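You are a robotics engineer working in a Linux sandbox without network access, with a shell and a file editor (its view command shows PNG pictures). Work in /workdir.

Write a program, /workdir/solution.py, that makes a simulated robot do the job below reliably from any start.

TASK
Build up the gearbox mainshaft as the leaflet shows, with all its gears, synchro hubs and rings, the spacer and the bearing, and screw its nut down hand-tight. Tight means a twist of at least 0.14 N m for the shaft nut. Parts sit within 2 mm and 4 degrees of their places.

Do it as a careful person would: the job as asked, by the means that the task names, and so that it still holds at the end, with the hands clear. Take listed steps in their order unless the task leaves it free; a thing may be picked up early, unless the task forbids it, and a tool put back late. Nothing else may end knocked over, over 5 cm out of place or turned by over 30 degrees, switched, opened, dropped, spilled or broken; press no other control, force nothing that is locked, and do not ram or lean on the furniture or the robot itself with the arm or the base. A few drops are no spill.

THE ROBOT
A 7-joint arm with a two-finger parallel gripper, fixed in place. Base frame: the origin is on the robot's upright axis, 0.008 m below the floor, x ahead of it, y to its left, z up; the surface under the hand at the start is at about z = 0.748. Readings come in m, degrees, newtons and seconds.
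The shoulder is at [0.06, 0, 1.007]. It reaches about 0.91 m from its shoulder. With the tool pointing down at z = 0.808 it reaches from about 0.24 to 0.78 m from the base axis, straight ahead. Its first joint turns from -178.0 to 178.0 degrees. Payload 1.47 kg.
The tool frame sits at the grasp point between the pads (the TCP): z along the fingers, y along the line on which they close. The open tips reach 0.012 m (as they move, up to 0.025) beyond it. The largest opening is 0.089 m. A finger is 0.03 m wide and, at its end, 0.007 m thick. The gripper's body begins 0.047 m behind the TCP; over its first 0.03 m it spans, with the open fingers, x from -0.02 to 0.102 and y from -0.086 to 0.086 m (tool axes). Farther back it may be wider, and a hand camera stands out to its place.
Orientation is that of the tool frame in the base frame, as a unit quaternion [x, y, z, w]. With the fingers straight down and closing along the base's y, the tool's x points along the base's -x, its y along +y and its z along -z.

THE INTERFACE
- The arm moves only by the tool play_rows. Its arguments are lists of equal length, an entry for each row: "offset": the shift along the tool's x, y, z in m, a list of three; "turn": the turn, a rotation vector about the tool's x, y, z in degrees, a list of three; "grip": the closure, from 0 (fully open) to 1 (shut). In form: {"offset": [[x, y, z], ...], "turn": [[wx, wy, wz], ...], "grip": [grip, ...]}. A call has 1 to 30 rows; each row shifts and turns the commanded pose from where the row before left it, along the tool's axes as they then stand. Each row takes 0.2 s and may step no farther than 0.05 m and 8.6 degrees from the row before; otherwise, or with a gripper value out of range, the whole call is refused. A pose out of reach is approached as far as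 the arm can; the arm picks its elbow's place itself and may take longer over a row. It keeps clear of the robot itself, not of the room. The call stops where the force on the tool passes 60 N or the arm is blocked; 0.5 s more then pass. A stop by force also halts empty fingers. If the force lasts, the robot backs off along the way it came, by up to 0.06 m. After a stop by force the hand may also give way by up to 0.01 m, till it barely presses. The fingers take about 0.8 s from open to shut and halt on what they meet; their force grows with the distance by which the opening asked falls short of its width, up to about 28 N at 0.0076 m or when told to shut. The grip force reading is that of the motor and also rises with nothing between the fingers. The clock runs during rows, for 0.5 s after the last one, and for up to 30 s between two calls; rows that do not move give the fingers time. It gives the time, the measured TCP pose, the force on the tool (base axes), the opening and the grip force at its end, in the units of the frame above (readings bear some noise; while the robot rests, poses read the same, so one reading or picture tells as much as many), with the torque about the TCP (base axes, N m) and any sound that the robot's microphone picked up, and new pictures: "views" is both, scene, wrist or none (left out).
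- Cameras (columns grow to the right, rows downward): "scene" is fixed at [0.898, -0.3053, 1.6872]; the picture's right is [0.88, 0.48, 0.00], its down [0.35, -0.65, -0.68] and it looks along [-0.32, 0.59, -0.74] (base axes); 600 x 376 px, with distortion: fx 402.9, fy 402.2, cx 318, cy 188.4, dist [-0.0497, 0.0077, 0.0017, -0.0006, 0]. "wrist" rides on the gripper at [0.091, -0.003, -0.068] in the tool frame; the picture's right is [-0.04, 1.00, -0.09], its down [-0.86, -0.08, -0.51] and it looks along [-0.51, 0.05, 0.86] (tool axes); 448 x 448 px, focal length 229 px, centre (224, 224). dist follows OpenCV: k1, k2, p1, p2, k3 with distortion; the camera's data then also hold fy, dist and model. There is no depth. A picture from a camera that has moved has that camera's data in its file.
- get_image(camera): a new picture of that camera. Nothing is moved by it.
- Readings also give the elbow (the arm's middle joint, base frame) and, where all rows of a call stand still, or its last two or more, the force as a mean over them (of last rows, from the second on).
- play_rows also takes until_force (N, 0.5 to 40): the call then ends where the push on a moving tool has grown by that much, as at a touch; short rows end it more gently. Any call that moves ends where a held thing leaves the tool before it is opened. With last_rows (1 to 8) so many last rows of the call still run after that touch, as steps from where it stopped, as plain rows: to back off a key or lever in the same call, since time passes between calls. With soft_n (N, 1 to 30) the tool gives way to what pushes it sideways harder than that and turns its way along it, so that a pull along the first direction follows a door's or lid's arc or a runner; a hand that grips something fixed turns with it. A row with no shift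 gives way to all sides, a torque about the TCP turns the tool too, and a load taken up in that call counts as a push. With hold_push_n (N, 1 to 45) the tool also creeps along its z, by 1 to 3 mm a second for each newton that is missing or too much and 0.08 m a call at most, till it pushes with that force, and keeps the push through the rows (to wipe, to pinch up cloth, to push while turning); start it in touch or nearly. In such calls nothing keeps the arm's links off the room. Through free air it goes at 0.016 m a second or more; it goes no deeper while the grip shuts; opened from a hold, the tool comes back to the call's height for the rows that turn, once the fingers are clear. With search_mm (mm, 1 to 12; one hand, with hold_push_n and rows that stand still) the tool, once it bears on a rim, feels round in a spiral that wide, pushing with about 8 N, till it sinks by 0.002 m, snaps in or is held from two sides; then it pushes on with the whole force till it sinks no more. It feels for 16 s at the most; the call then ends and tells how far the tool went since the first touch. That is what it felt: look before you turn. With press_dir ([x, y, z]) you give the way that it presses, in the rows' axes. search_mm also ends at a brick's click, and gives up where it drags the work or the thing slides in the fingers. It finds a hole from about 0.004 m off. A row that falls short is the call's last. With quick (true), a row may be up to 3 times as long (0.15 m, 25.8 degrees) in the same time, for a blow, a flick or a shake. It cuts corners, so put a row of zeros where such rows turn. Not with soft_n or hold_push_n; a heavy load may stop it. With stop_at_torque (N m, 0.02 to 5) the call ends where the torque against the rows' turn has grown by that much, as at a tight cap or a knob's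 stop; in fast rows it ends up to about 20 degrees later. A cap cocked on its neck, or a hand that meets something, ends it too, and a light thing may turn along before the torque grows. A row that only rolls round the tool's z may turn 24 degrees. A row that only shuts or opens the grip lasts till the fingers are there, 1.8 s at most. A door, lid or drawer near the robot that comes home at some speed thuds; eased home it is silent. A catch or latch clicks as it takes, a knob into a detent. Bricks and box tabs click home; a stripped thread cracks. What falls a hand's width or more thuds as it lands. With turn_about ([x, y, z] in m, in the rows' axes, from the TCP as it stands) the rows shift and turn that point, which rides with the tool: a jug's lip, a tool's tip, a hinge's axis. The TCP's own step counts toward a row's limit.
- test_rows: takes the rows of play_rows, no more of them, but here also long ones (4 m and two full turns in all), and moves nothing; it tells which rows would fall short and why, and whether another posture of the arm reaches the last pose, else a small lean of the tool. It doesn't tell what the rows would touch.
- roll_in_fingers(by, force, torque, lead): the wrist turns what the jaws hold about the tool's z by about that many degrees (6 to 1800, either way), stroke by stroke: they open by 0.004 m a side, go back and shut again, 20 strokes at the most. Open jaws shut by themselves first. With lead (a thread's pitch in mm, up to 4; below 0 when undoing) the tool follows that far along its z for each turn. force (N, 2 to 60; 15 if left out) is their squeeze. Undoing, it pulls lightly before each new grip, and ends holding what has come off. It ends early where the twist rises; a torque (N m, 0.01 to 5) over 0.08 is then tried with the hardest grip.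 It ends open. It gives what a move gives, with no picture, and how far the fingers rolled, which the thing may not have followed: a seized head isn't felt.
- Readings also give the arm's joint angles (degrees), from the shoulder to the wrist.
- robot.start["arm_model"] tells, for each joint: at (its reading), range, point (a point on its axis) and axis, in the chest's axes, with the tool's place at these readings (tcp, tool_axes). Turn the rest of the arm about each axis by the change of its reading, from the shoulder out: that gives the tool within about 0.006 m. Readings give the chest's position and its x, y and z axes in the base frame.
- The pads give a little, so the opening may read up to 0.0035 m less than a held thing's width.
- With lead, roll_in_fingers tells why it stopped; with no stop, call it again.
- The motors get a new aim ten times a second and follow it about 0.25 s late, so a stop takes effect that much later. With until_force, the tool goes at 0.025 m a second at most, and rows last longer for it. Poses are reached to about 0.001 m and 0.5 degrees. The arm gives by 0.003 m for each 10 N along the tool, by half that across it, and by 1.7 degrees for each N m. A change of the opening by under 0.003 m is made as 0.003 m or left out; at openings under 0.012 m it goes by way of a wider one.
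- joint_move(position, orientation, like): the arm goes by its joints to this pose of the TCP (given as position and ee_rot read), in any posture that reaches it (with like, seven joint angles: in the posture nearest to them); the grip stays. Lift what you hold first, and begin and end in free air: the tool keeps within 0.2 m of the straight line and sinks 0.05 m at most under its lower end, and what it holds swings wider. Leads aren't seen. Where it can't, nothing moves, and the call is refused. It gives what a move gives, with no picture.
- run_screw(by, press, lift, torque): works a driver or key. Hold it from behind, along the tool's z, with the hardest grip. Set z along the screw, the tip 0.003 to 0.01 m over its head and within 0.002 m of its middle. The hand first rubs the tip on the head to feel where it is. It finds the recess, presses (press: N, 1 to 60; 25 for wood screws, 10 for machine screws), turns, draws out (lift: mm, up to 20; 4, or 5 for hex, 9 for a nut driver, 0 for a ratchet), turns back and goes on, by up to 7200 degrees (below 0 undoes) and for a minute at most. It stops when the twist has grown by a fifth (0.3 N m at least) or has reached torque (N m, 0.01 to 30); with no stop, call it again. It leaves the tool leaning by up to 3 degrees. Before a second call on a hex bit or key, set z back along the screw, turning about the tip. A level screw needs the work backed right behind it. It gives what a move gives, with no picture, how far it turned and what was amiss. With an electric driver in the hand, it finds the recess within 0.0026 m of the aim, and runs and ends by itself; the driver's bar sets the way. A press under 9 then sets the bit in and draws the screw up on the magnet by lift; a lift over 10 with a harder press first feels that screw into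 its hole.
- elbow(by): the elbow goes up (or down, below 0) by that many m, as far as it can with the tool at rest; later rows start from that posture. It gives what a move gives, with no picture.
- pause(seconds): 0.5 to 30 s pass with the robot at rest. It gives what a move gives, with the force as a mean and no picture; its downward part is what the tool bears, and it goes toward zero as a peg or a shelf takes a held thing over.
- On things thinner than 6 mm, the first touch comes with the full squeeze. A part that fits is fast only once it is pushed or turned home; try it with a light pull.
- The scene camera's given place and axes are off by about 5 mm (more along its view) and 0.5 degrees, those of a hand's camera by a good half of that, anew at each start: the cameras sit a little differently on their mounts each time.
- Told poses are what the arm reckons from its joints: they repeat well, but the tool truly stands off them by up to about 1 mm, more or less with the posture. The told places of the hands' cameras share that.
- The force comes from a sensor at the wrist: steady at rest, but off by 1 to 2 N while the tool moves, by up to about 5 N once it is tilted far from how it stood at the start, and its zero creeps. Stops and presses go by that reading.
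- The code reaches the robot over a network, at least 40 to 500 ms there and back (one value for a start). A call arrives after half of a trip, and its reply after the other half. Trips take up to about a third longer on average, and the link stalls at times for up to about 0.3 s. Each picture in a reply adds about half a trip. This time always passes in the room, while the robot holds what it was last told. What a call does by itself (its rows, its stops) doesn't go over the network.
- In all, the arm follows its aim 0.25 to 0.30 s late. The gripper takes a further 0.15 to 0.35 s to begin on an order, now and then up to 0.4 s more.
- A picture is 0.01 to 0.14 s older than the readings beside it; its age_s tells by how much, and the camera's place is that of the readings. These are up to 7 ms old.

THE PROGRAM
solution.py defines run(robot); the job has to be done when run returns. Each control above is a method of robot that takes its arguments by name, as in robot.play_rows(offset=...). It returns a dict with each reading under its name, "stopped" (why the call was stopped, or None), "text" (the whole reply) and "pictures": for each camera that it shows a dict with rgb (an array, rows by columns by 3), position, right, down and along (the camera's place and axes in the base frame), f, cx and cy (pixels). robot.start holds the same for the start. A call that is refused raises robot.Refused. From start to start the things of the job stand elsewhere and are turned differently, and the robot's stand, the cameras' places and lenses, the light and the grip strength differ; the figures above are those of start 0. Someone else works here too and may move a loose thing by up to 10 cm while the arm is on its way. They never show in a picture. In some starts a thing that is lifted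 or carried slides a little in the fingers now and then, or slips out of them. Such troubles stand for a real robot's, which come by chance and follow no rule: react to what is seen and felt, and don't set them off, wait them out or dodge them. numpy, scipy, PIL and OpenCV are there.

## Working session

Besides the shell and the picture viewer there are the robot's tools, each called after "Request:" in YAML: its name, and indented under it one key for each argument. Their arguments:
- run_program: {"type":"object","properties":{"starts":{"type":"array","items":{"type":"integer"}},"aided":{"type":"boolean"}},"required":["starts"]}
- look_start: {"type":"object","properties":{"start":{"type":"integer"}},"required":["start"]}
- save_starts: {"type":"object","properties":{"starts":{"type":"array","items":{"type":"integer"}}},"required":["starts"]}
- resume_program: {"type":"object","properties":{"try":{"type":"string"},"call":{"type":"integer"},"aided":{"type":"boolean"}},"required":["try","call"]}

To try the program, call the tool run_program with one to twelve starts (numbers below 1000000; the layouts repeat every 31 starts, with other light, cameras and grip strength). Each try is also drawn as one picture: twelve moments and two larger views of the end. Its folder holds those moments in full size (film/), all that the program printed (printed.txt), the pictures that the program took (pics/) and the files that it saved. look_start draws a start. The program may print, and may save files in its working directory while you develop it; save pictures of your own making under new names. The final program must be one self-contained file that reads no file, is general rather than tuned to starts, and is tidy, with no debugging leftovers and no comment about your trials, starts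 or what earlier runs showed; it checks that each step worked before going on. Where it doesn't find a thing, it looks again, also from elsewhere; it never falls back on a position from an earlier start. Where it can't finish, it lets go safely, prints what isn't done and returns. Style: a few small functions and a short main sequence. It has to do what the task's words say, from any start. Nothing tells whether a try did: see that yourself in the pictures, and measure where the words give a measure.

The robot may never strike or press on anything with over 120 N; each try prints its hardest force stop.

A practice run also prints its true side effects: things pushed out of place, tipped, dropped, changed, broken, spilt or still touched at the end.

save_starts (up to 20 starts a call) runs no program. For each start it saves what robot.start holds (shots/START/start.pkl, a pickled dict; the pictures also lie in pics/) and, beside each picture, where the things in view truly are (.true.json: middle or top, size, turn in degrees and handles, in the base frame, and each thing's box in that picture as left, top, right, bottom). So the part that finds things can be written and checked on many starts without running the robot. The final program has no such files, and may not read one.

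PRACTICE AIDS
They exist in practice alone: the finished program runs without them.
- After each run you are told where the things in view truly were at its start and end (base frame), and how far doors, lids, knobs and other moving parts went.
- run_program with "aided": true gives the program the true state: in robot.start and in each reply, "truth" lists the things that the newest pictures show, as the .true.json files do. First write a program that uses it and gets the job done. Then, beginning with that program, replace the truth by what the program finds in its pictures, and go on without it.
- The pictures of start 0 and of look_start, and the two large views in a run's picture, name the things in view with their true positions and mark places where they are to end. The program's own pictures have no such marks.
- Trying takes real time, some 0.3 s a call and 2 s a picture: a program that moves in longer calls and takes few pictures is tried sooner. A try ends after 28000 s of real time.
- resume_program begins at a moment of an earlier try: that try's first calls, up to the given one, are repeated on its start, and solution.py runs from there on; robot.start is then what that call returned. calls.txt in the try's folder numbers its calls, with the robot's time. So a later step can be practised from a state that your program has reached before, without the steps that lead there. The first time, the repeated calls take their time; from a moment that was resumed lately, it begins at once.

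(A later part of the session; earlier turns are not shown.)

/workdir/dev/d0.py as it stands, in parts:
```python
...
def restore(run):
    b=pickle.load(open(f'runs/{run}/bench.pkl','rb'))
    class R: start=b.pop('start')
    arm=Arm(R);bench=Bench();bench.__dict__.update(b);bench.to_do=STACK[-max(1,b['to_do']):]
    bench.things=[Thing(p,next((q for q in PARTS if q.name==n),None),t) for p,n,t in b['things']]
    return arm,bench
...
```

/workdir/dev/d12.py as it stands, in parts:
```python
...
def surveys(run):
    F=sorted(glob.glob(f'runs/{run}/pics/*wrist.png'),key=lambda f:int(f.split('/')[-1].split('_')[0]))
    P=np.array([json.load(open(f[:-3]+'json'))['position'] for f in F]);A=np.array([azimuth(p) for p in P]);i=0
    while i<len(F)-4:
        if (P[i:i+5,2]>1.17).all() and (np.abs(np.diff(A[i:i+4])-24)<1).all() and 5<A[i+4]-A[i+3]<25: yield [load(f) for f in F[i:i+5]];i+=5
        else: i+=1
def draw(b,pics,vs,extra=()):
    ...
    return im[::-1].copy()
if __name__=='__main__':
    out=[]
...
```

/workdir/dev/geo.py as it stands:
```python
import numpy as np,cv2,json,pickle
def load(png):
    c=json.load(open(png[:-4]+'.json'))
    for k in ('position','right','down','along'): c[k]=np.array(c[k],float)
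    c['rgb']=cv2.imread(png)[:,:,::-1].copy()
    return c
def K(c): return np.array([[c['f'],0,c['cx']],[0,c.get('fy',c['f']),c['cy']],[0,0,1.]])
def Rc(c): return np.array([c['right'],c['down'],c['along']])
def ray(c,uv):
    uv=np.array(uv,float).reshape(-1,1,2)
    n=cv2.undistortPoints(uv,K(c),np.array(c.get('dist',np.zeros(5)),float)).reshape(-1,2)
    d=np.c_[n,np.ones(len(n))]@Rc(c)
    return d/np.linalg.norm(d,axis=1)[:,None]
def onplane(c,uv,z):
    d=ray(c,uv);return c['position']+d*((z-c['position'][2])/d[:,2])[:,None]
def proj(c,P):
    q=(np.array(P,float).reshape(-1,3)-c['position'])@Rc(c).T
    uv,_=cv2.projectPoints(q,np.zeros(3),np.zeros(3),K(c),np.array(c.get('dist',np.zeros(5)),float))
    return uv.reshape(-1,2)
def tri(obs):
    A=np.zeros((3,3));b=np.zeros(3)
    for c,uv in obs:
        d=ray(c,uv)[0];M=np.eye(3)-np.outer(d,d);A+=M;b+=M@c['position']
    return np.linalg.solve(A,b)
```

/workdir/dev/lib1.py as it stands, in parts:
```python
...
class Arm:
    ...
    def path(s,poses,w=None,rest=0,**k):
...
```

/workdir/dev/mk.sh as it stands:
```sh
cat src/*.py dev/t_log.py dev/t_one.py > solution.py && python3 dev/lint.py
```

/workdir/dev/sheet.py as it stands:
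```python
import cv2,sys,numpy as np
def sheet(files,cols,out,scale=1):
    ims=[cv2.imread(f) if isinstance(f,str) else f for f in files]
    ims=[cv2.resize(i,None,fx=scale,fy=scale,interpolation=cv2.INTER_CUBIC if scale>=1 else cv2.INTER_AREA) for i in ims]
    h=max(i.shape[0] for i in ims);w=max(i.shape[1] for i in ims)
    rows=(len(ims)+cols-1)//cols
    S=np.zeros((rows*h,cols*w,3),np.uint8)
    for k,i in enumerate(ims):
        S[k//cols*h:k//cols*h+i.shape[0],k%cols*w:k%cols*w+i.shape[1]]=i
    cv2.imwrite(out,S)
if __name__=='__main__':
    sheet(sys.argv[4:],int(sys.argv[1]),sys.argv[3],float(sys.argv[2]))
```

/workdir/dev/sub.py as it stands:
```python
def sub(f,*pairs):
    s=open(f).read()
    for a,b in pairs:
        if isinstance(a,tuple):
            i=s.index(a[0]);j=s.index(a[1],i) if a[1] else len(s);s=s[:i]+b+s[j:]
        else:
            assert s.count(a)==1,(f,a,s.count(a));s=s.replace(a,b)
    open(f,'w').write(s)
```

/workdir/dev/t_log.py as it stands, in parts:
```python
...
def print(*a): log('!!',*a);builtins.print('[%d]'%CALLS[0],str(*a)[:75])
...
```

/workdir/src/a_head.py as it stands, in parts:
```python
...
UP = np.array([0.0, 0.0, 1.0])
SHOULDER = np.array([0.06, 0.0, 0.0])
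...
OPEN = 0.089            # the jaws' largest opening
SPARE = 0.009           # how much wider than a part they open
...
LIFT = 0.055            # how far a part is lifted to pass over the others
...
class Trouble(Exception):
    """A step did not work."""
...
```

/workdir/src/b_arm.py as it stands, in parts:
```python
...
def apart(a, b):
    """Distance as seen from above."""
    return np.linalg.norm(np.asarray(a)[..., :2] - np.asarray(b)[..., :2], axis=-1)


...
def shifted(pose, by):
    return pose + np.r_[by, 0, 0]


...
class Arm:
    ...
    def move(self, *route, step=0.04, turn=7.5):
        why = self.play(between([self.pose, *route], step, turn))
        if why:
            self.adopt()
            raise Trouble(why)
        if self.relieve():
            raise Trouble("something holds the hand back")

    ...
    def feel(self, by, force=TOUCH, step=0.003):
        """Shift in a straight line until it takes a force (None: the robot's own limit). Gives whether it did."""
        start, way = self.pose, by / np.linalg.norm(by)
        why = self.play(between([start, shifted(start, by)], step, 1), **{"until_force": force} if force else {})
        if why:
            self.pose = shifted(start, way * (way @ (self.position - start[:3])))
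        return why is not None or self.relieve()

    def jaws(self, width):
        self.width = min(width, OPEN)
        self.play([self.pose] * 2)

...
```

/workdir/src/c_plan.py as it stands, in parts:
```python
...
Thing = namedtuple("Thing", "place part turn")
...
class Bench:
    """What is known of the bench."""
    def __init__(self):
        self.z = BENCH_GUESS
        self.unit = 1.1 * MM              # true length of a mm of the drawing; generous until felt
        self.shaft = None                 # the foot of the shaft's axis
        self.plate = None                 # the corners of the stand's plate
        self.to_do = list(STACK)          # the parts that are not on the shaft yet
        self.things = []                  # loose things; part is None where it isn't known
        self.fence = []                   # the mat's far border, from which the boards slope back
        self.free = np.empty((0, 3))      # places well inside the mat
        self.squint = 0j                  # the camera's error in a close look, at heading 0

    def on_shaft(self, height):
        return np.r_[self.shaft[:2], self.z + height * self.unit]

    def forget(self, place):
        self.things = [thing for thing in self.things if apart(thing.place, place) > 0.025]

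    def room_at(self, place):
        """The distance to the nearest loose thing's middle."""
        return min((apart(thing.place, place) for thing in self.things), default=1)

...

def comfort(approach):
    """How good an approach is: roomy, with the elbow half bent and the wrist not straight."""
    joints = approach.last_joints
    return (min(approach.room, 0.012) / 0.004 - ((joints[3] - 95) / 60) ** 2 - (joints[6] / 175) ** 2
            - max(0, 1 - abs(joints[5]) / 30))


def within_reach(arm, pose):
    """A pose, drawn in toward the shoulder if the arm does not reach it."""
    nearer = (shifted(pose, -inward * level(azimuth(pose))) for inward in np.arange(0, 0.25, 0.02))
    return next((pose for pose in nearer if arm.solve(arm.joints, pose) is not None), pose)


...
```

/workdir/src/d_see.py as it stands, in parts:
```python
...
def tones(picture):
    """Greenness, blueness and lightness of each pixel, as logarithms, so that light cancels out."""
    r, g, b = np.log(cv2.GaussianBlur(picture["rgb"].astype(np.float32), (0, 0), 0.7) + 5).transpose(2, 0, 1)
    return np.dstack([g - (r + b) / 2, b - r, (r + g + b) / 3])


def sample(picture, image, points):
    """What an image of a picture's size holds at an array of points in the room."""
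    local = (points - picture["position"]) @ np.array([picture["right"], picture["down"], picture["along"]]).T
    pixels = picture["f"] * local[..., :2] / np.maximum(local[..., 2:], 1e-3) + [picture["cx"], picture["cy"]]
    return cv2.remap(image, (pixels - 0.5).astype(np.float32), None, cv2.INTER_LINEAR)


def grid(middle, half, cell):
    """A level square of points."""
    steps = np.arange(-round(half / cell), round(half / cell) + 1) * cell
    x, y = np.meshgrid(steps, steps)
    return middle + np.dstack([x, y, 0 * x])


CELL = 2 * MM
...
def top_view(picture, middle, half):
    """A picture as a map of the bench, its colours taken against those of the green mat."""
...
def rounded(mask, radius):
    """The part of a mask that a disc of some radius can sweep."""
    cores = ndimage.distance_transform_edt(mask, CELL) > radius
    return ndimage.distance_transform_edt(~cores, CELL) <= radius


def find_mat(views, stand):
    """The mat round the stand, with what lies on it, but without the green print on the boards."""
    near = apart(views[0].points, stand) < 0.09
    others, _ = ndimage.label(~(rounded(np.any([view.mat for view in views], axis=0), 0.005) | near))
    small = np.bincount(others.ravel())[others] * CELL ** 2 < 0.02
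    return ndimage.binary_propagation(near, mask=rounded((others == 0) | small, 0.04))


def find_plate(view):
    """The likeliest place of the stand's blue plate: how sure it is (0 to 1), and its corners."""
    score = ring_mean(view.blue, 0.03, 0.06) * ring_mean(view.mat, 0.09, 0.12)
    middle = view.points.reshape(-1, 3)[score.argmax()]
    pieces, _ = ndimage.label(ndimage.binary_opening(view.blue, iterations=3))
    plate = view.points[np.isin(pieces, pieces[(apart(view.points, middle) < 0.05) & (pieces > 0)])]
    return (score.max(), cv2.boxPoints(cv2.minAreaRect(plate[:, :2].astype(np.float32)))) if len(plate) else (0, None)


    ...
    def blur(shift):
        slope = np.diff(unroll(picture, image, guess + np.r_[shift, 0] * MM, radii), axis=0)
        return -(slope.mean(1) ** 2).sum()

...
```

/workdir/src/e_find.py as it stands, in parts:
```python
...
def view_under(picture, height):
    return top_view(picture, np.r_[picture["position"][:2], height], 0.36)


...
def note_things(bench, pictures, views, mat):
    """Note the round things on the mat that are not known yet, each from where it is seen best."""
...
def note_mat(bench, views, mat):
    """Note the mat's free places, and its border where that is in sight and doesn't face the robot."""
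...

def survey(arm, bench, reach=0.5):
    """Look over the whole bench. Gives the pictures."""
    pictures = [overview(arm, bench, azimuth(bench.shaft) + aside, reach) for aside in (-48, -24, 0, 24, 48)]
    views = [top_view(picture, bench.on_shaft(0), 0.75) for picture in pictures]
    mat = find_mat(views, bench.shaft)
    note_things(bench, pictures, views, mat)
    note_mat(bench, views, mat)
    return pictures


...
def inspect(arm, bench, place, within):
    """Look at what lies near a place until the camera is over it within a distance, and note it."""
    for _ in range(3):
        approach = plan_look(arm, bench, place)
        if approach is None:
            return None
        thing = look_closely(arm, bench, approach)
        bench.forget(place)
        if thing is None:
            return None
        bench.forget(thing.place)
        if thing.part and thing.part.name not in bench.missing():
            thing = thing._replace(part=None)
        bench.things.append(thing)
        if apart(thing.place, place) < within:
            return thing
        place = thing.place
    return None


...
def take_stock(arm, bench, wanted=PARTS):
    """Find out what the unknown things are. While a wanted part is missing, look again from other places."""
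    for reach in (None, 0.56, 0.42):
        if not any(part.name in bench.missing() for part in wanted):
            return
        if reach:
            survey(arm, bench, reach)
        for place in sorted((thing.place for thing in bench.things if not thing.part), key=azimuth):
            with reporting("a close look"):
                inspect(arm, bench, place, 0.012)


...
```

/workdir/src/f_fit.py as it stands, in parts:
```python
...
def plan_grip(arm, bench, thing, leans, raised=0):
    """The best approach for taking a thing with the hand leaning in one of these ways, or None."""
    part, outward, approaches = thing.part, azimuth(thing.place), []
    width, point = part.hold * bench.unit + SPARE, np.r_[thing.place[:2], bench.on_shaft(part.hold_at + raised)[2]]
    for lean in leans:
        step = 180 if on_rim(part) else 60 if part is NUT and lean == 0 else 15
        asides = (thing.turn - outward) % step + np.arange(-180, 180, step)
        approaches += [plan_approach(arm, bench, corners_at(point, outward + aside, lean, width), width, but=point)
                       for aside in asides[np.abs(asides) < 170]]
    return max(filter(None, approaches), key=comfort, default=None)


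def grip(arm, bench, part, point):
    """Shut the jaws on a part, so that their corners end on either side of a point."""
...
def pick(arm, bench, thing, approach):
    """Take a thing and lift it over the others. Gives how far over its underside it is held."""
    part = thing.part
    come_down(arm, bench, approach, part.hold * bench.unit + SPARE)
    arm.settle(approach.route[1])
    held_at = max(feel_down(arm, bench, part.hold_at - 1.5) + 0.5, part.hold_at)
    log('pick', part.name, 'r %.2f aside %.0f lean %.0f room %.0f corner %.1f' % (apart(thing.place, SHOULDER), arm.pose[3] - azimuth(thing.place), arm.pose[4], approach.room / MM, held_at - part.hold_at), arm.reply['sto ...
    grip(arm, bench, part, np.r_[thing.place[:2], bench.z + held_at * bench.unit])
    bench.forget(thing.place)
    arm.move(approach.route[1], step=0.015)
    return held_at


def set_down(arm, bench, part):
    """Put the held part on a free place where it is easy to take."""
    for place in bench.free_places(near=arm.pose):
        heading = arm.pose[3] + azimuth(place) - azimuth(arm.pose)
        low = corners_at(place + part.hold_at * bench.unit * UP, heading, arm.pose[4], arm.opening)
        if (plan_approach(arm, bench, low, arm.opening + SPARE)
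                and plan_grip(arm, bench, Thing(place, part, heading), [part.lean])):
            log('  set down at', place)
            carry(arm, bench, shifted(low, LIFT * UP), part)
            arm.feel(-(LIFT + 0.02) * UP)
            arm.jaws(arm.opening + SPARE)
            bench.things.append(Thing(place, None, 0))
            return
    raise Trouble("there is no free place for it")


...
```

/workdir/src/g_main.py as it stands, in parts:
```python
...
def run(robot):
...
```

View /workdir/dev/s2.png

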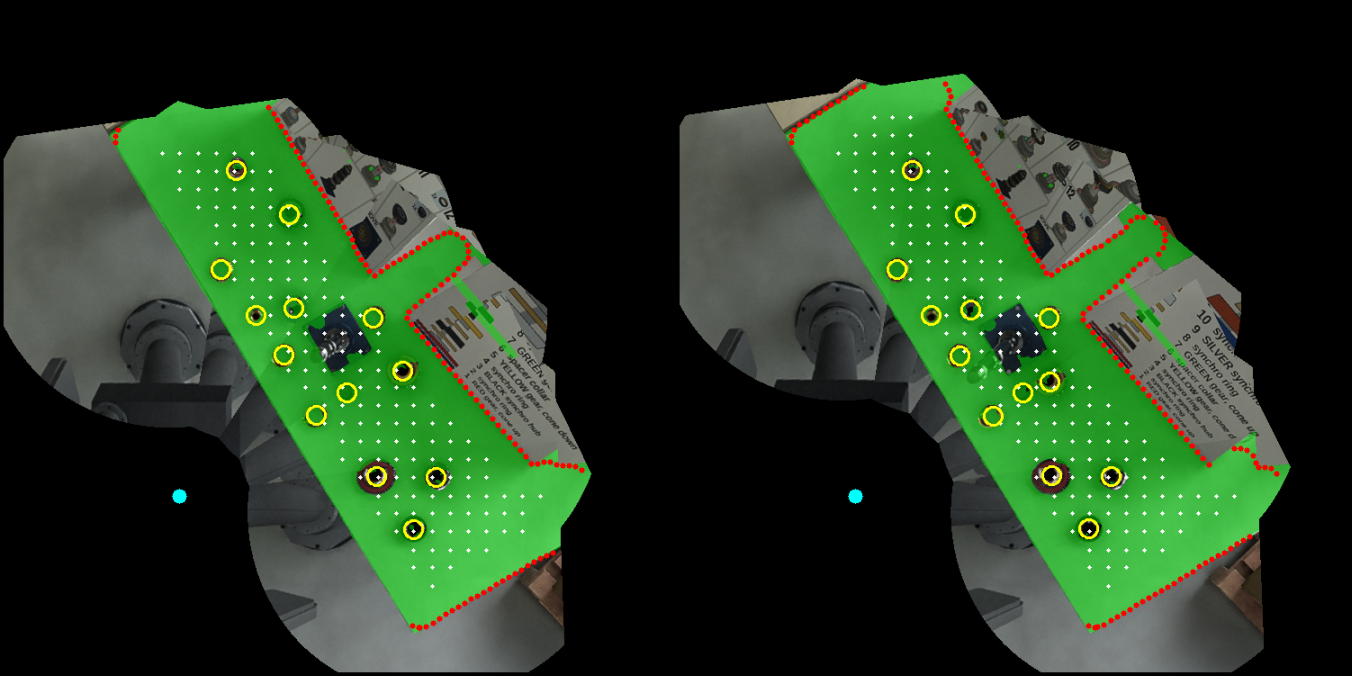

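```bash
cd /workdir && nproc && cat > dev/d13.py <<'E'
from d12 import *
import os,multiprocessing as mp
cv2.setNumThreads(1)
L={}
for f in sorted(glob.glob('runs/0[23]*/bench.pkl')):
    b=pickle.load(open(f,'rb'))
    if b.get('shaft') is not None: L[int(f.split('start')[1].split('/')[0])%31]=(b['z'],b['unit'],b['shaft'])
def job(run):
    res=[];s=int(run.split('start')[1])
    if s%31 not in L: return res
    for k,pics in enumerate(surveys(run)):
        if k>2: break
        b=Bench();b.z,b.unit,b.shaft=L[s%31]
        if k==0: b.z=.748
        vs=[top_view(p,b.on_shaft(0),.75) for p in pics];m=find_mat(vs,b.shaft)
        note_things(b,pics,vs,m|(apart(vs[0].points,b.shaft)<.74));A=list(b.things);note_things(b,pics,vs,m);note_mat(b,vs,m)
        drop=[t.place for t in A if b.room_at(t.place)>.02]
        near=min(apart(np.array(b.fence),SHOULDER))-apart(b.shaft,SHOULDER)
        cv2.imwrite(f'/tmp/f/{run}_{k}.jpg',cv2.putText(draw(b,pics,vs,drop),f'{run} {k}',(5,40),0,1.3,(255,255,255),2))
        res.append((run,k,len(b.things),drop,near,len(b.fence),len(b.free)))
    return res
if __name__=='__main__':
    os.makedirs('/tmp/f',exist_ok=True)
    runs=[r[5:] for p in ('025','032','033','035','036','037','038') for r in sorted(glob.glob(f'runs/{p}_*'))]
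    R=sum(mp.Pool().map(job,runs),[]);pickle.dump(R,open('/tmp/f/R.pkl','wb'));print(len(R),len(L))
    for r in R:
        if r[3] or r[4]<.06 or (r[1]==0 and r[2]!=13): print(r[0],r[1],r[2],[d[:2].round(2).tolist() for d in r[3]],'%.2f'%r[4],*r[5:])
E
time python3 dev/d13.py
```

```text
2
187 31
025_start127 0 13 [[0.45, 0.74]] 0.10 64 205
025_start127 1 11 [[0.45, 0.74]] 0.11 93 227
025_start127 2 9 [[0.45, 0.74]] 0.11 93 227
025_start145 0 14 [[0.5, 0.75]] 0.13 78 181
025_start146 0 13 [[0.41, 0.7]] 0.09 93 200
025_start146 2 12 [[0.64, -0.18], [0.61, 0.44]] 0.09 72 186
025_start147 0 14 [[0.32, 0.76], [0.93, -0.16]] 0.20 138 204
025_start147 1 15 [[0.32, 0.76]] 0.21 151 220
025_start147 2 6 [[0.32, 0.76]] 0.21 153 218
025_start148 0 14 [[0.66, -0.26], [0.56, 0.62]] 0.07 96 213
025_start150 0 13 [[0.57, 0.67]] -0.11 124 212
025_start151 0 13 [[0.56, 0.72]] 0.12 128 222
025_start151 1 6 [[0.56, 0.72]] 0.12 145 226
025_start151 2 3 [[0.57, 0.72]] 0.12 137 230
025_start153 0 14 [] 0.06 74 205
025_start154 0 13 [] -0.12 91 163
032_start146 0 14 [] 0.09 93 200
032_start146 1 10 [[0.55, 0.55], [0.41, 0.7]] 0.09 111 228
032_start150 0 13 [[0.57, 0.67]] -0.11 125 212
032_start164 0 13 [[0.29, 0.83]] 0.07 61 195
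032_start164 1 13 [[0.76, -0.07], [0.29, 0.83]] 0.08 95 214
032_start164 2 9 [[0.76, -0.07], [0.29, 0.83]] 0.07 95 214
032_start166 0 13 [] 0.04 69 182
032_start171 0 13 [] 0.01 112 196
032_start171 1 13 [] 0.01 128 212
032_start171 2 13 [[0.35, 0.73]] 0.01 130 215
032_start172 0 13 [] -0.14 143 227
032_start173 2 13 [[0.35, 0.76]] 0.16 108 164
032_start174 0 13 [] 0.05 91 187
032_start175 0 13 [] 0.01 68 212
032_start175 1 13 [[-0.06, -0.71]] 0.02 91 235
033_start23 0 14 [[0.32, 0.75]] 0.20 112 199
033_start23 1 14 [[0.32, 0.76]] 0.21 129 212
033_start23 2 13 [[0.32, 0.76]] 0.21 131 211
033_start24 0 13 [[0.55, 0.62]] 0.00 95 213
033_start24 2 14 [[0.62, -0.23], [0.55, 0.62]] -0.07 71 192
033_start26 0 14 [[0.56, 0.67]] -0.12 136 217
033_start26 1 13 [[0.09, 0.72], [0.56, 0.66]] -0.08 154 214
033_start26 2 14 [[0.56, 0.67]] -0.13 125 209
033_start28 1 13 [[0.29, 0.89]] 0.16 102 245
033_start28 2 12 [[0.29, 0.89]] 0.16 103 246
033_start29 0 14 [] 0.06 97 223
033_start30 0 13 [[0.46, 0.58], [0.55, 0.51]] -0.11 100 175
033_start30 1 13 [] -0.14 103 190
033_start30 2 13 [] -0.14 103 192
033_start31 0 13 [] 0.05 87 216
033_start31 1 13 [[0.76, -0.04], [0.43, 0.84]] 0.05 117 229
033_start31 2 12 [[0.76, -0.04], [0.43, 0.84]] 0.05 117 228
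033_start33 0 15 [] 0.14 88 231
033_start33 1 14 [[0.38, 0.83]] 0.14 106 243
033_start33 2 15 [[0.38, 0.83]] 0.14 106 242
035_start32 0 14 [] 0.17 79 230
035_start35 2 12 [[0.02, 0.59]] 0.16 11 149
035_start36 0 14 [] 0.12 96 235
035_start36 1 13 [[0.27, 0.89]] 0.12 110 240
035_start36 2 14 [[0.27, 0.89]] 0.12 110 240
035_start37 0 13 [[0.33, 0.76]] 0.09 113 148
035_start37 1 13 [[0.46, 0.57], [0.34, 0.76]] 0.09 134 158
035_start37 2 13 [[0.47, 0.57], [0.34, 0.76]] 0.09 134 157
035_start38 0 13 [[0.16, 0.24]] -0.12 94 177
035_start38 1 13 [[0.55, 0.46]] -0.15 100 192
035_start38 2 13 [[0.55, 0.46]] -0.15 101 192
035_start41 0 15 [[-0.21, -0.6], [0.76, -0.48]] 0.09 95 179
035_start41 1 14 [[0.76, -0.49]] 0.10 110 189
035_start41 2 13 [[0.76, -0.49]] 0.09 112 190
035_start43 0 13 [[0.55, 0.54], [0.48, 0.74]] 0.22 120 250
035_start43 1 14 [[0.48, 0.74]] 0.22 144 256
035_start43 2 13 [[0.46, 0.66]] 0.22 138 246
035_start45 0 13 [[0.56, 0.65]] 0.09 107 231
035_start45 1 13 [[0.56, 0.65]] 0.09 117 239
035_start45 2 12 [[0.56, 0.65]] 0.09 120 239
036_start217 0 13 [] 0.06 84 224
036_start218 0 13 [[0.47, 0.81]] 0.17 102 241
036_start218 1 13 [[0.47, 0.82]] 0.17 119 259
036_start220 0 14 [[0.45, 0.73]] 0.10 72 203
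036_start220 1 10 [[0.45, 0.74]] 0.11 99 222
036_start222 2 3 [[0.27, 0.89]] 0.13 104 250
036_start223 0 14 [[0.32, 0.76]] 0.10 124 155
036_start223 1 13 [[0.46, 0.57], [0.33, 0.77]] 0.10 142 164
036_start223 2 11 [[0.47, 0.57], [0.33, 0.77]] 0.10 140 165
036_start224 0 12 [[0.91, 0.02]] -0.10 82 146
036_start224 1 6 [] -0.16 88 161
036_start224 2 2 [[0.55, 0.47]] -0.15 88 161
036_start227 0 15 [[-0.21, -0.61], [0.77, -0.48]] 0.09 94 169
036_start227 1 7 [[0.76, -0.48]] 0.09 108 178
036_start228 0 13 [] 0.04 91 185
036_start228 1 5 [[0.37, 0.86]] 0.05 110 199
037_start229 0 14 [[0.48, 0.73]] 0.21 137 252
037_start229 1 14 [[0.48, 0.73]] 0.21 163 256
037_start230 0 13 [[0.76, 0.52], [0.96, -0.33]] 0.18 130 233
037_start230 1 13 [[0.77, 0.52], [0.98, -0.34]] 0.18 147 247
037_start231 0 14 [[0.55, 0.65]] 0.08 103 219
037_start231 1 12 [[0.56, 0.65]] 0.09 116 227
037_start233 0 13 [] 0.00 117 201
037_start234 0 15 [] -0.15 131 196
037_start234 1 14 [] -0.15 132 210
037_start234 2 10 [] -0.16 128 209
037_start236 0 13 [[0.89, -0.11]] 0.06 92 190
037_start236 1 12 [[0.44, 0.68]] 0.06 121 205
037_start236 2 2 [[0.44, 0.68]] 0.06 122 204
037_start237 0 13 [[0.84, -0.32]] 0.01 85 229
037_start237 1 13 [[-0.06, -0.71], [0.84, -0.32]] 0.01 104 246
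037_start238 0 14 [] 0.13 77 178
037_start240 0 15 [[0.31, 0.75]] 0.20 141 203
037_start240 1 7 [[0.32, 0.76]] 0.21 152 215
038_start1271 0 13 [] 0.05 39 189
038_start2021 1 13 [[0.46, 0.58]] 0.10 137 168
038_start2021 2 2 [[0.46, 0.57]] 0.10 122 184
038_start241 0 14 [[0.56, 0.62]] 0.07 107 213
038_start241 2 9 [[0.56, 0.62]] 0.08 117 221
038_start243 0 13 [[0.57, 0.67]] -0.09 135 225
038_start243 1 14 [[0.57, 0.66]] -0.05 143 218
038_start243 2 10 [[0.09, 0.72], [0.57, 0.66]] -0.05 144 221
038_start244 1 13 [[0.64, 0.51], [0.57, 0.73]] 0.11 118 230
038_start245 0 14 [] 0.15 60 221
038_start246 0 14 [] 0.06 84 217
038_start246 1 15 [] 0.06 109 230
038_start246 2 9 [] 0.06 112 229
038_start247 0 13 [[0.46, 0.58]] -0.11 98 180
038_start247 1 3 [] -0.13 105 194
038_start3007 0 13 [[0.73, -0.04], [0.44, 0.85]] 0.06 101 229
038_start3007 1 6 [[0.77, -0.04], [0.44, 0.85]] 0.05 122 238
038_start3007 2 1 [[0.77, -0.04], [0.43, 0.85]] 0.06 122 238
038_start4507 1 13 [[0.48, 0.73]] 0.21 165 251
038_start4507 2 11 [[0.48, 0.72]] 0.21 162 250
038_start5131 0 14 [] 0.01 97 177
real	6m12.916s
user	11m14.027s
sys	0m25.057s
```

```bash
cd /workdir && cat > dev/fs.py <<'E'
import sys,cv2;sys.path.insert(0,'dev')
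from sheet import sheet
sheet([cv2.imread('/tmp/f/%s_start%s_%s.jpg'%tuple(a.split(','))) for a in sys.argv[1:]],4,'dev/s2.png',.5)
E
python3 dev/fs.py 036,224,0 025,150,0 025,154,0 037,234,0 035,35,2 033,24,2 037,237,1 038,243,2 038,1271,0 036,227,0 025,148,0 035,38,0
```

```text
(no output)
```

View /workdir/dev/s2.png

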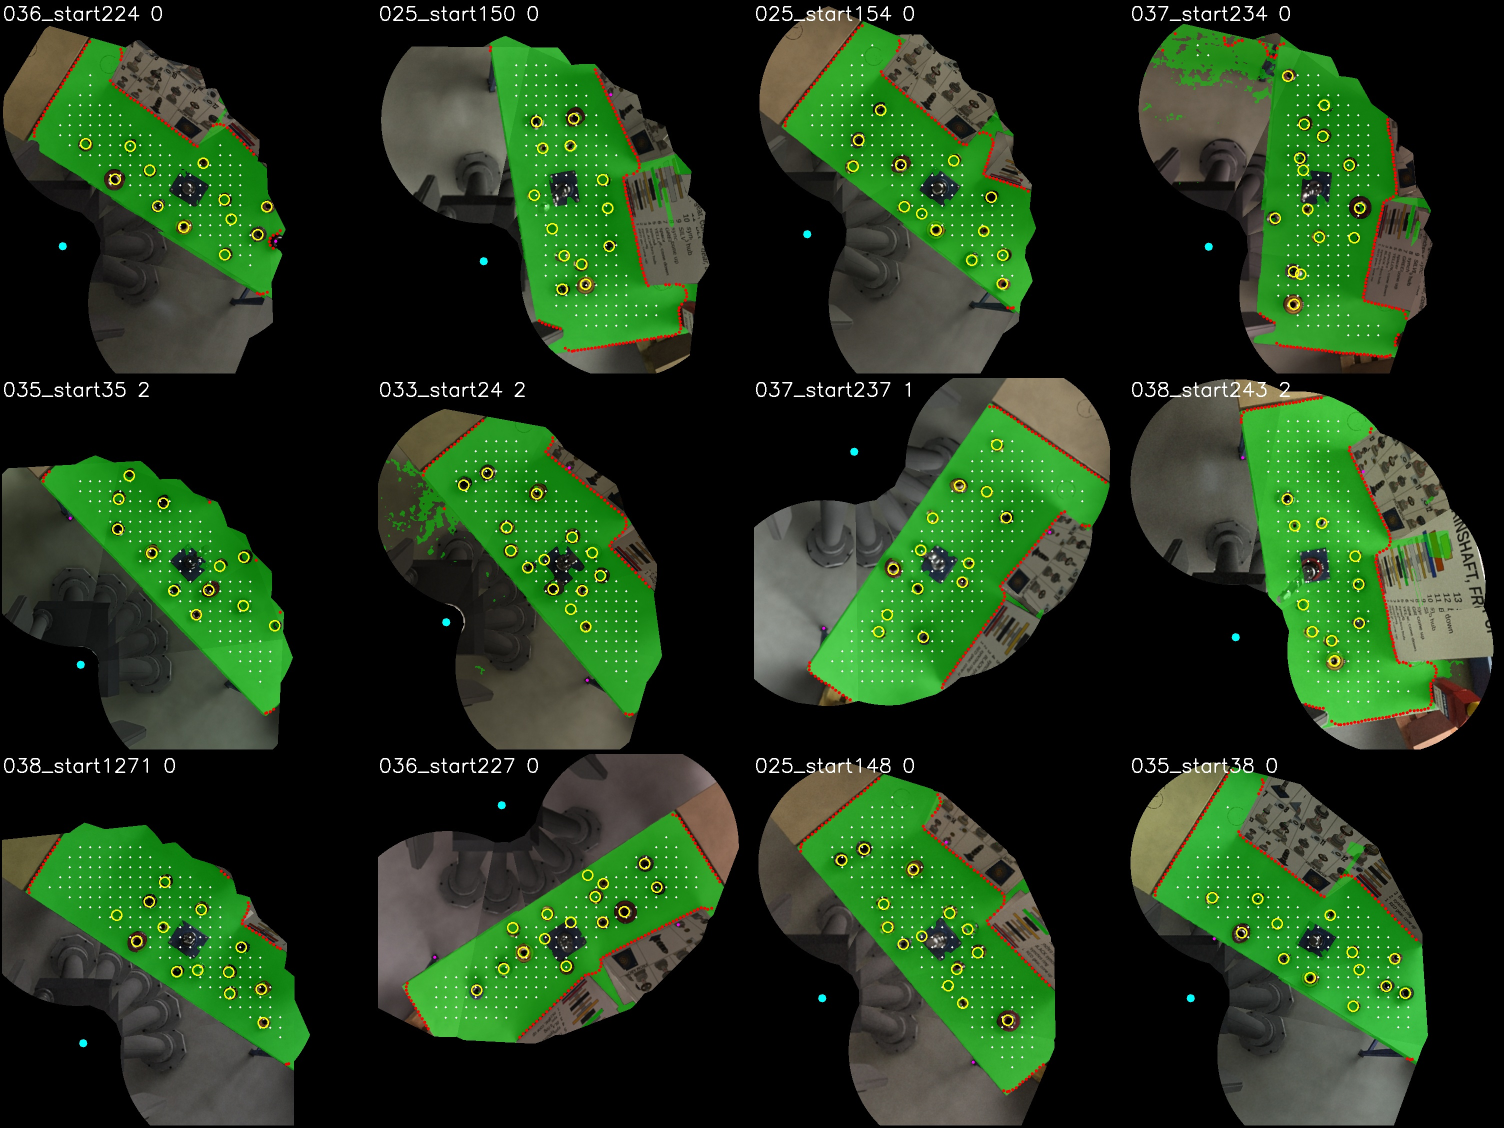

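```bash
cd /workdir && cat > dev/d14.py <<'E'
from d12 import *
import multiprocessing as mp
cv2.setNumThreads(1)
def job(run):
    res=[]
    for k,pics in enumerate(surveys(run)):
        if k>2: break
        row=[]
        for p in pics:
            pts=grid(np.r_[p['position'][:2],.745],.42,.006);v=sample(p,tones(p),pts)
            seen=(sample(p,np.ones((448,448),np.float32),pts)>.99)&(apart(pts,p['position'])<.42)
            g=v[seen][:,0];P=lambda q:np.percentile(g,q)
            row.append([np.median(g[g>=P(80)]),np.median(g[g>=max(P(80),P(96)-.06)]),P(96),P(20)]);row[-1].append(g)
        ref=row[2][0]
        res.append((run,k,np.array([r[:4]+[(r[4]>.8*ref-.04).mean()] for r in row])))
    return res
if __name__=='__main__':
    runs=[r[5:] for p in ('025','032','033','035','036','037','038') for r in sorted(glob.glob(f'runs/{p}_*'))]
    R=sum(mp.Pool().map(job,runs),[])
    print('ref',np.percentile([r[2][2,0] for r in R],[0,5,50,95,100]),'floor',np.percentile([r[2][2,3] for r in R],[0,5,50,95,100]))
    for run,k,a in sorted(R,key=lambda r:(r[2][:,0]-r[2][2,0]).min())[:12]:
        i=a[:,0].argmin();print(run,k,i,'ref %.2f'%a[2,0],a[i].round(2))
    print('change in normal views',np.percentile([r[2][2,1]-r[2][2,0] for r in R],[50,95,100]))
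E
python3 dev/d14.py
```

```text
ref [0.0943 0.1246 0.2158 0.3275 0.3349] floor [-0.0617 -0.0367  0.0376  0.1011  0.1307]
037_start237 0 0 ref 0.25 [0.2  0.2  0.22 0.04 0.27]
035_start38 1 0 ref 0.25 [0.2  0.2  0.22 0.05 0.23]
033_start30 1 0 ref 0.22 [0.18 0.18 0.2  0.02 0.22]
032_start175 0 0 ref 0.22 [0.17 0.17 0.19 0.03 0.29]
033_start30 2 0 ref 0.22 [0.18 0.18 0.2  0.02 0.22]
025_start127 0 0 ref 0.33 [0.29 0.29 0.31 0.09 0.31]
035_start38 0 0 ref 0.25 [0.21 0.21 0.22 0.05 0.22]
035_start38 2 0 ref 0.24 [0.2  0.2  0.22 0.05 0.24]
033_start30 0 0 ref 0.22 [0.18 0.18 0.2  0.02 0.2 ]
032_start175 1 0 ref 0.22 [0.18 0.18 0.19 0.03 0.3 ]
037_start237 1 0 ref 0.24 [0.2  0.2  0.22 0.04 0.28]
036_start224 2 0 ref 0.25 [0.21 0.21 0.23 0.03 0.22]
change in normal views [0. 0. 0.]
```

```bash
cd /workdir && python3 - <<'E'
import sys;sys.path.insert(0,'dev')
from sub import sub
sub('src/d_see.py',(("def find_mat","def find_plate"),'''def find_mat(views, stand):
    """The mat round the stand, with what lies on it, but without the green print on the boards."""
    grey = np.percentile(np.concatenate([view.tones[view.seen, 0] for view in views]), 20)
    green = np.any([view.mat & (cv2.blur(view.tones[..., 0], (5, 5)) > grey / 2) for view in views], axis=0)
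    near = apart(views[0].points, stand) < 0.09
    others, _ = ndimage.label(~(rounded(green, 0.005) | near))
    small = np.bincount(others.ravel())[others] * CELL ** 2 < 0.02
    return ndimage.binary_propagation(near, mask=rounded((others == 0) | small, 0.04))


'''))
sub('src/e_find.py',("    fence = []\n","    fence = [place for place in bench.fence if not seen[apart(points, place) < CELL].any()]\n"),
("def survey(arm, bench, reach=0.5):","def survey(arm, bench, reach=0.56):"),
("for reach in (None, 0.56, 0.42):","for reach in (None, 0.5, 0.57, 0.42):"))
sub('src/c_plan.py',("        self.squint = 0j ","        self.baulked = []                 # gripping poses that the hand was stopped short of\n        self.squint = 0j "),
(("def comfort","def within_reach"),'''def comfort(bench, approach):
    """How good an approach is: roomy, the elbow half bent, the wrist not straight, and unlike those that failed."""
    joints, pose = approach.last_joints, approach.route[2]
    failures = sum(apart(pose, other) < 0.03 and abs(pose[3] - other[3]) < 40 for other in bench.baulked)
    return (min(approach.room, 0.012) / 0.004 - ((joints[3] - 95) / 60) ** 2 - (joints[6] / 175) ** 2
            - max(0, 1 - abs(joints[5]) / 30) - 2 * failures)


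'''))
sub('src/f_fit.py',("key=comfort,","key=lambda approach: comfort(bench, approach),"),
("""    grip(arm, bench, part, np.r_[thing.place[:2], bench.z + held_at * bench.unit])
    bench.forget(thing.place)
""","""    bench.forget(thing.place)
    if held_at > part.height:
        bench.baulked.append(approach.route[2])
        raise Trouble("the hand met something on its way down")
    grip(arm, bench, part, np.r_[thing.place[:2], bench.z + held_at * bench.unit])
"""),
("def set_down(",'''def lower_onto(arm, bench, place):
    """Lower the held part until it rests on the bench, and note that something will lie at a place."""
    bench.things.append(Thing(place, None, 0))
    if not arm.feel(-(LIFT + 0.025) * UP):
        arm.move(shifted(arm.pose, LIFT * UP))
        raise Trouble("there is no bench under it")


def set_down('''),
("""            arm.feel(-(LIFT + 0.02) * UP)
            arm.jaws(arm.opening + SPARE)
            bench.things.append(Thing(place, None, 0))
""","""            lower_onto(arm, bench, place)
            arm.jaws(arm.opening + SPARE)
"""),
("""            arm.feel(-(LIFT + 0.02) * UP)
            arm.jaws(OPEN)
            arm.move(shifted(arm.pose, back + 0.005 * UP), step=0.005)
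            bench.things.append(Thing(place + back / 3, None, 0))
""","""            lower_onto(arm, bench, place + back / 3)
            arm.jaws(OPEN)
            arm.move(shifted(arm.pose, back + 0.005 * UP), step=0.005)
"""))
sub('dev/d13.py',("        if r[3] or r[4]<.06 or (r[1]==0 and r[2]!=13): print","        if (r[0],r[1]) in OLD and (OLD[r[0],r[1]][2]!=r[2] or abs(OLD[r[0],r[1]][6]-r[6])>4 or abs(OLD[r[0],r[1]][4]-r[4])>.02): print"),
("    os.makedirs(","    OLD={r[:2]:r for r in pickle.load(open('/tmp/f/R.pkl','rb'))};os.makedirs("))
E
time python3 dev/d13.py
```

```text
187 31
032_start172 0 13 [] -0.13 142 220
033_start24 0 13 [[0.55, 0.62]] 0.07 91 208
033_start24 2 14 [[0.62, -0.23], [0.55, 0.62]] 0.07 69 191
036_start221 0 13 [] 0.15 17 178
real	6m46.722s
user	12m17.648s
sys	0m33.001s
```

```bash
cd /workdir && python3 - <<'E'
import sys;sys.path.insert(0,'dev')
from sub import sub
sub('src/f_fit.py',("""    if held_at > part.height:
        bench.baulked.append(approach.route[2])
        raise Trouble("the hand met something on its way down")
""","""    if held_at > part.height:
        bench.baulked.append(approach.route[2])
"""))
from d12 import *
out=[]
for run in ('037_start234','032_start172'):
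    pics=next(surveys(run));arm,b=restore(run)
    for p in pics[2::2]:
        v=view_under(p,b.z);g=cv2.blur(v.tones[...,0],(5,5))
        print(run,np.percentile(g[v.seen],[5,20,40,60,80,95]).round(3))
        out+=[sample(p,p['rgb'],v.points)[::-1,:,::-1].copy(),cv2.applyColorMap(np.clip((g+.2)*1000*v.seen,0,255).astype(np.uint8),cv2.COLORMAP_JET)[::-1].copy()]
sheet(out,4,'dev/s2.png',.9)
E
```

```text
037_start234 [-0.179 -0.123 -0.024 -0.013 -0.005  0.006]
037_start234 [-0.158 -0.093 -0.074 -0.058 -0.013  0.005]
032_start172 [-0.163 -0.117 -0.029 -0.016 -0.007  0.007]
032_start172 [-0.127 -0.108 -0.095 -0.08  -0.006  0.004]
```

View /workdir/dev/s2.png

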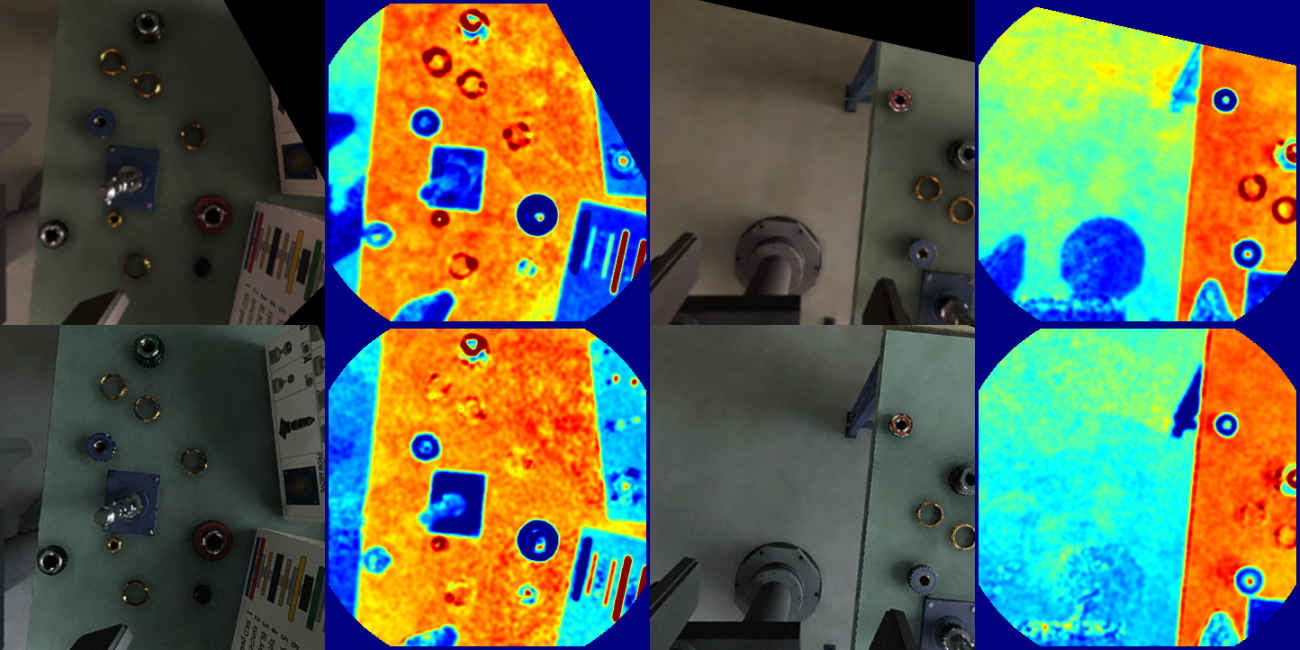

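```bash
cd /workdir && sed -i 's/note_things(b,d\[.pics.\],vs);note_mat(b,vs)/m=find_mat(vs,b.shaft);note_things(b,d["pics"],vs,m);note_mat(b,vs,m)/' dev/d0.py; sh dev/mk.sh
```

```text
unused: {'time'} lines 1229 long [1229]
```

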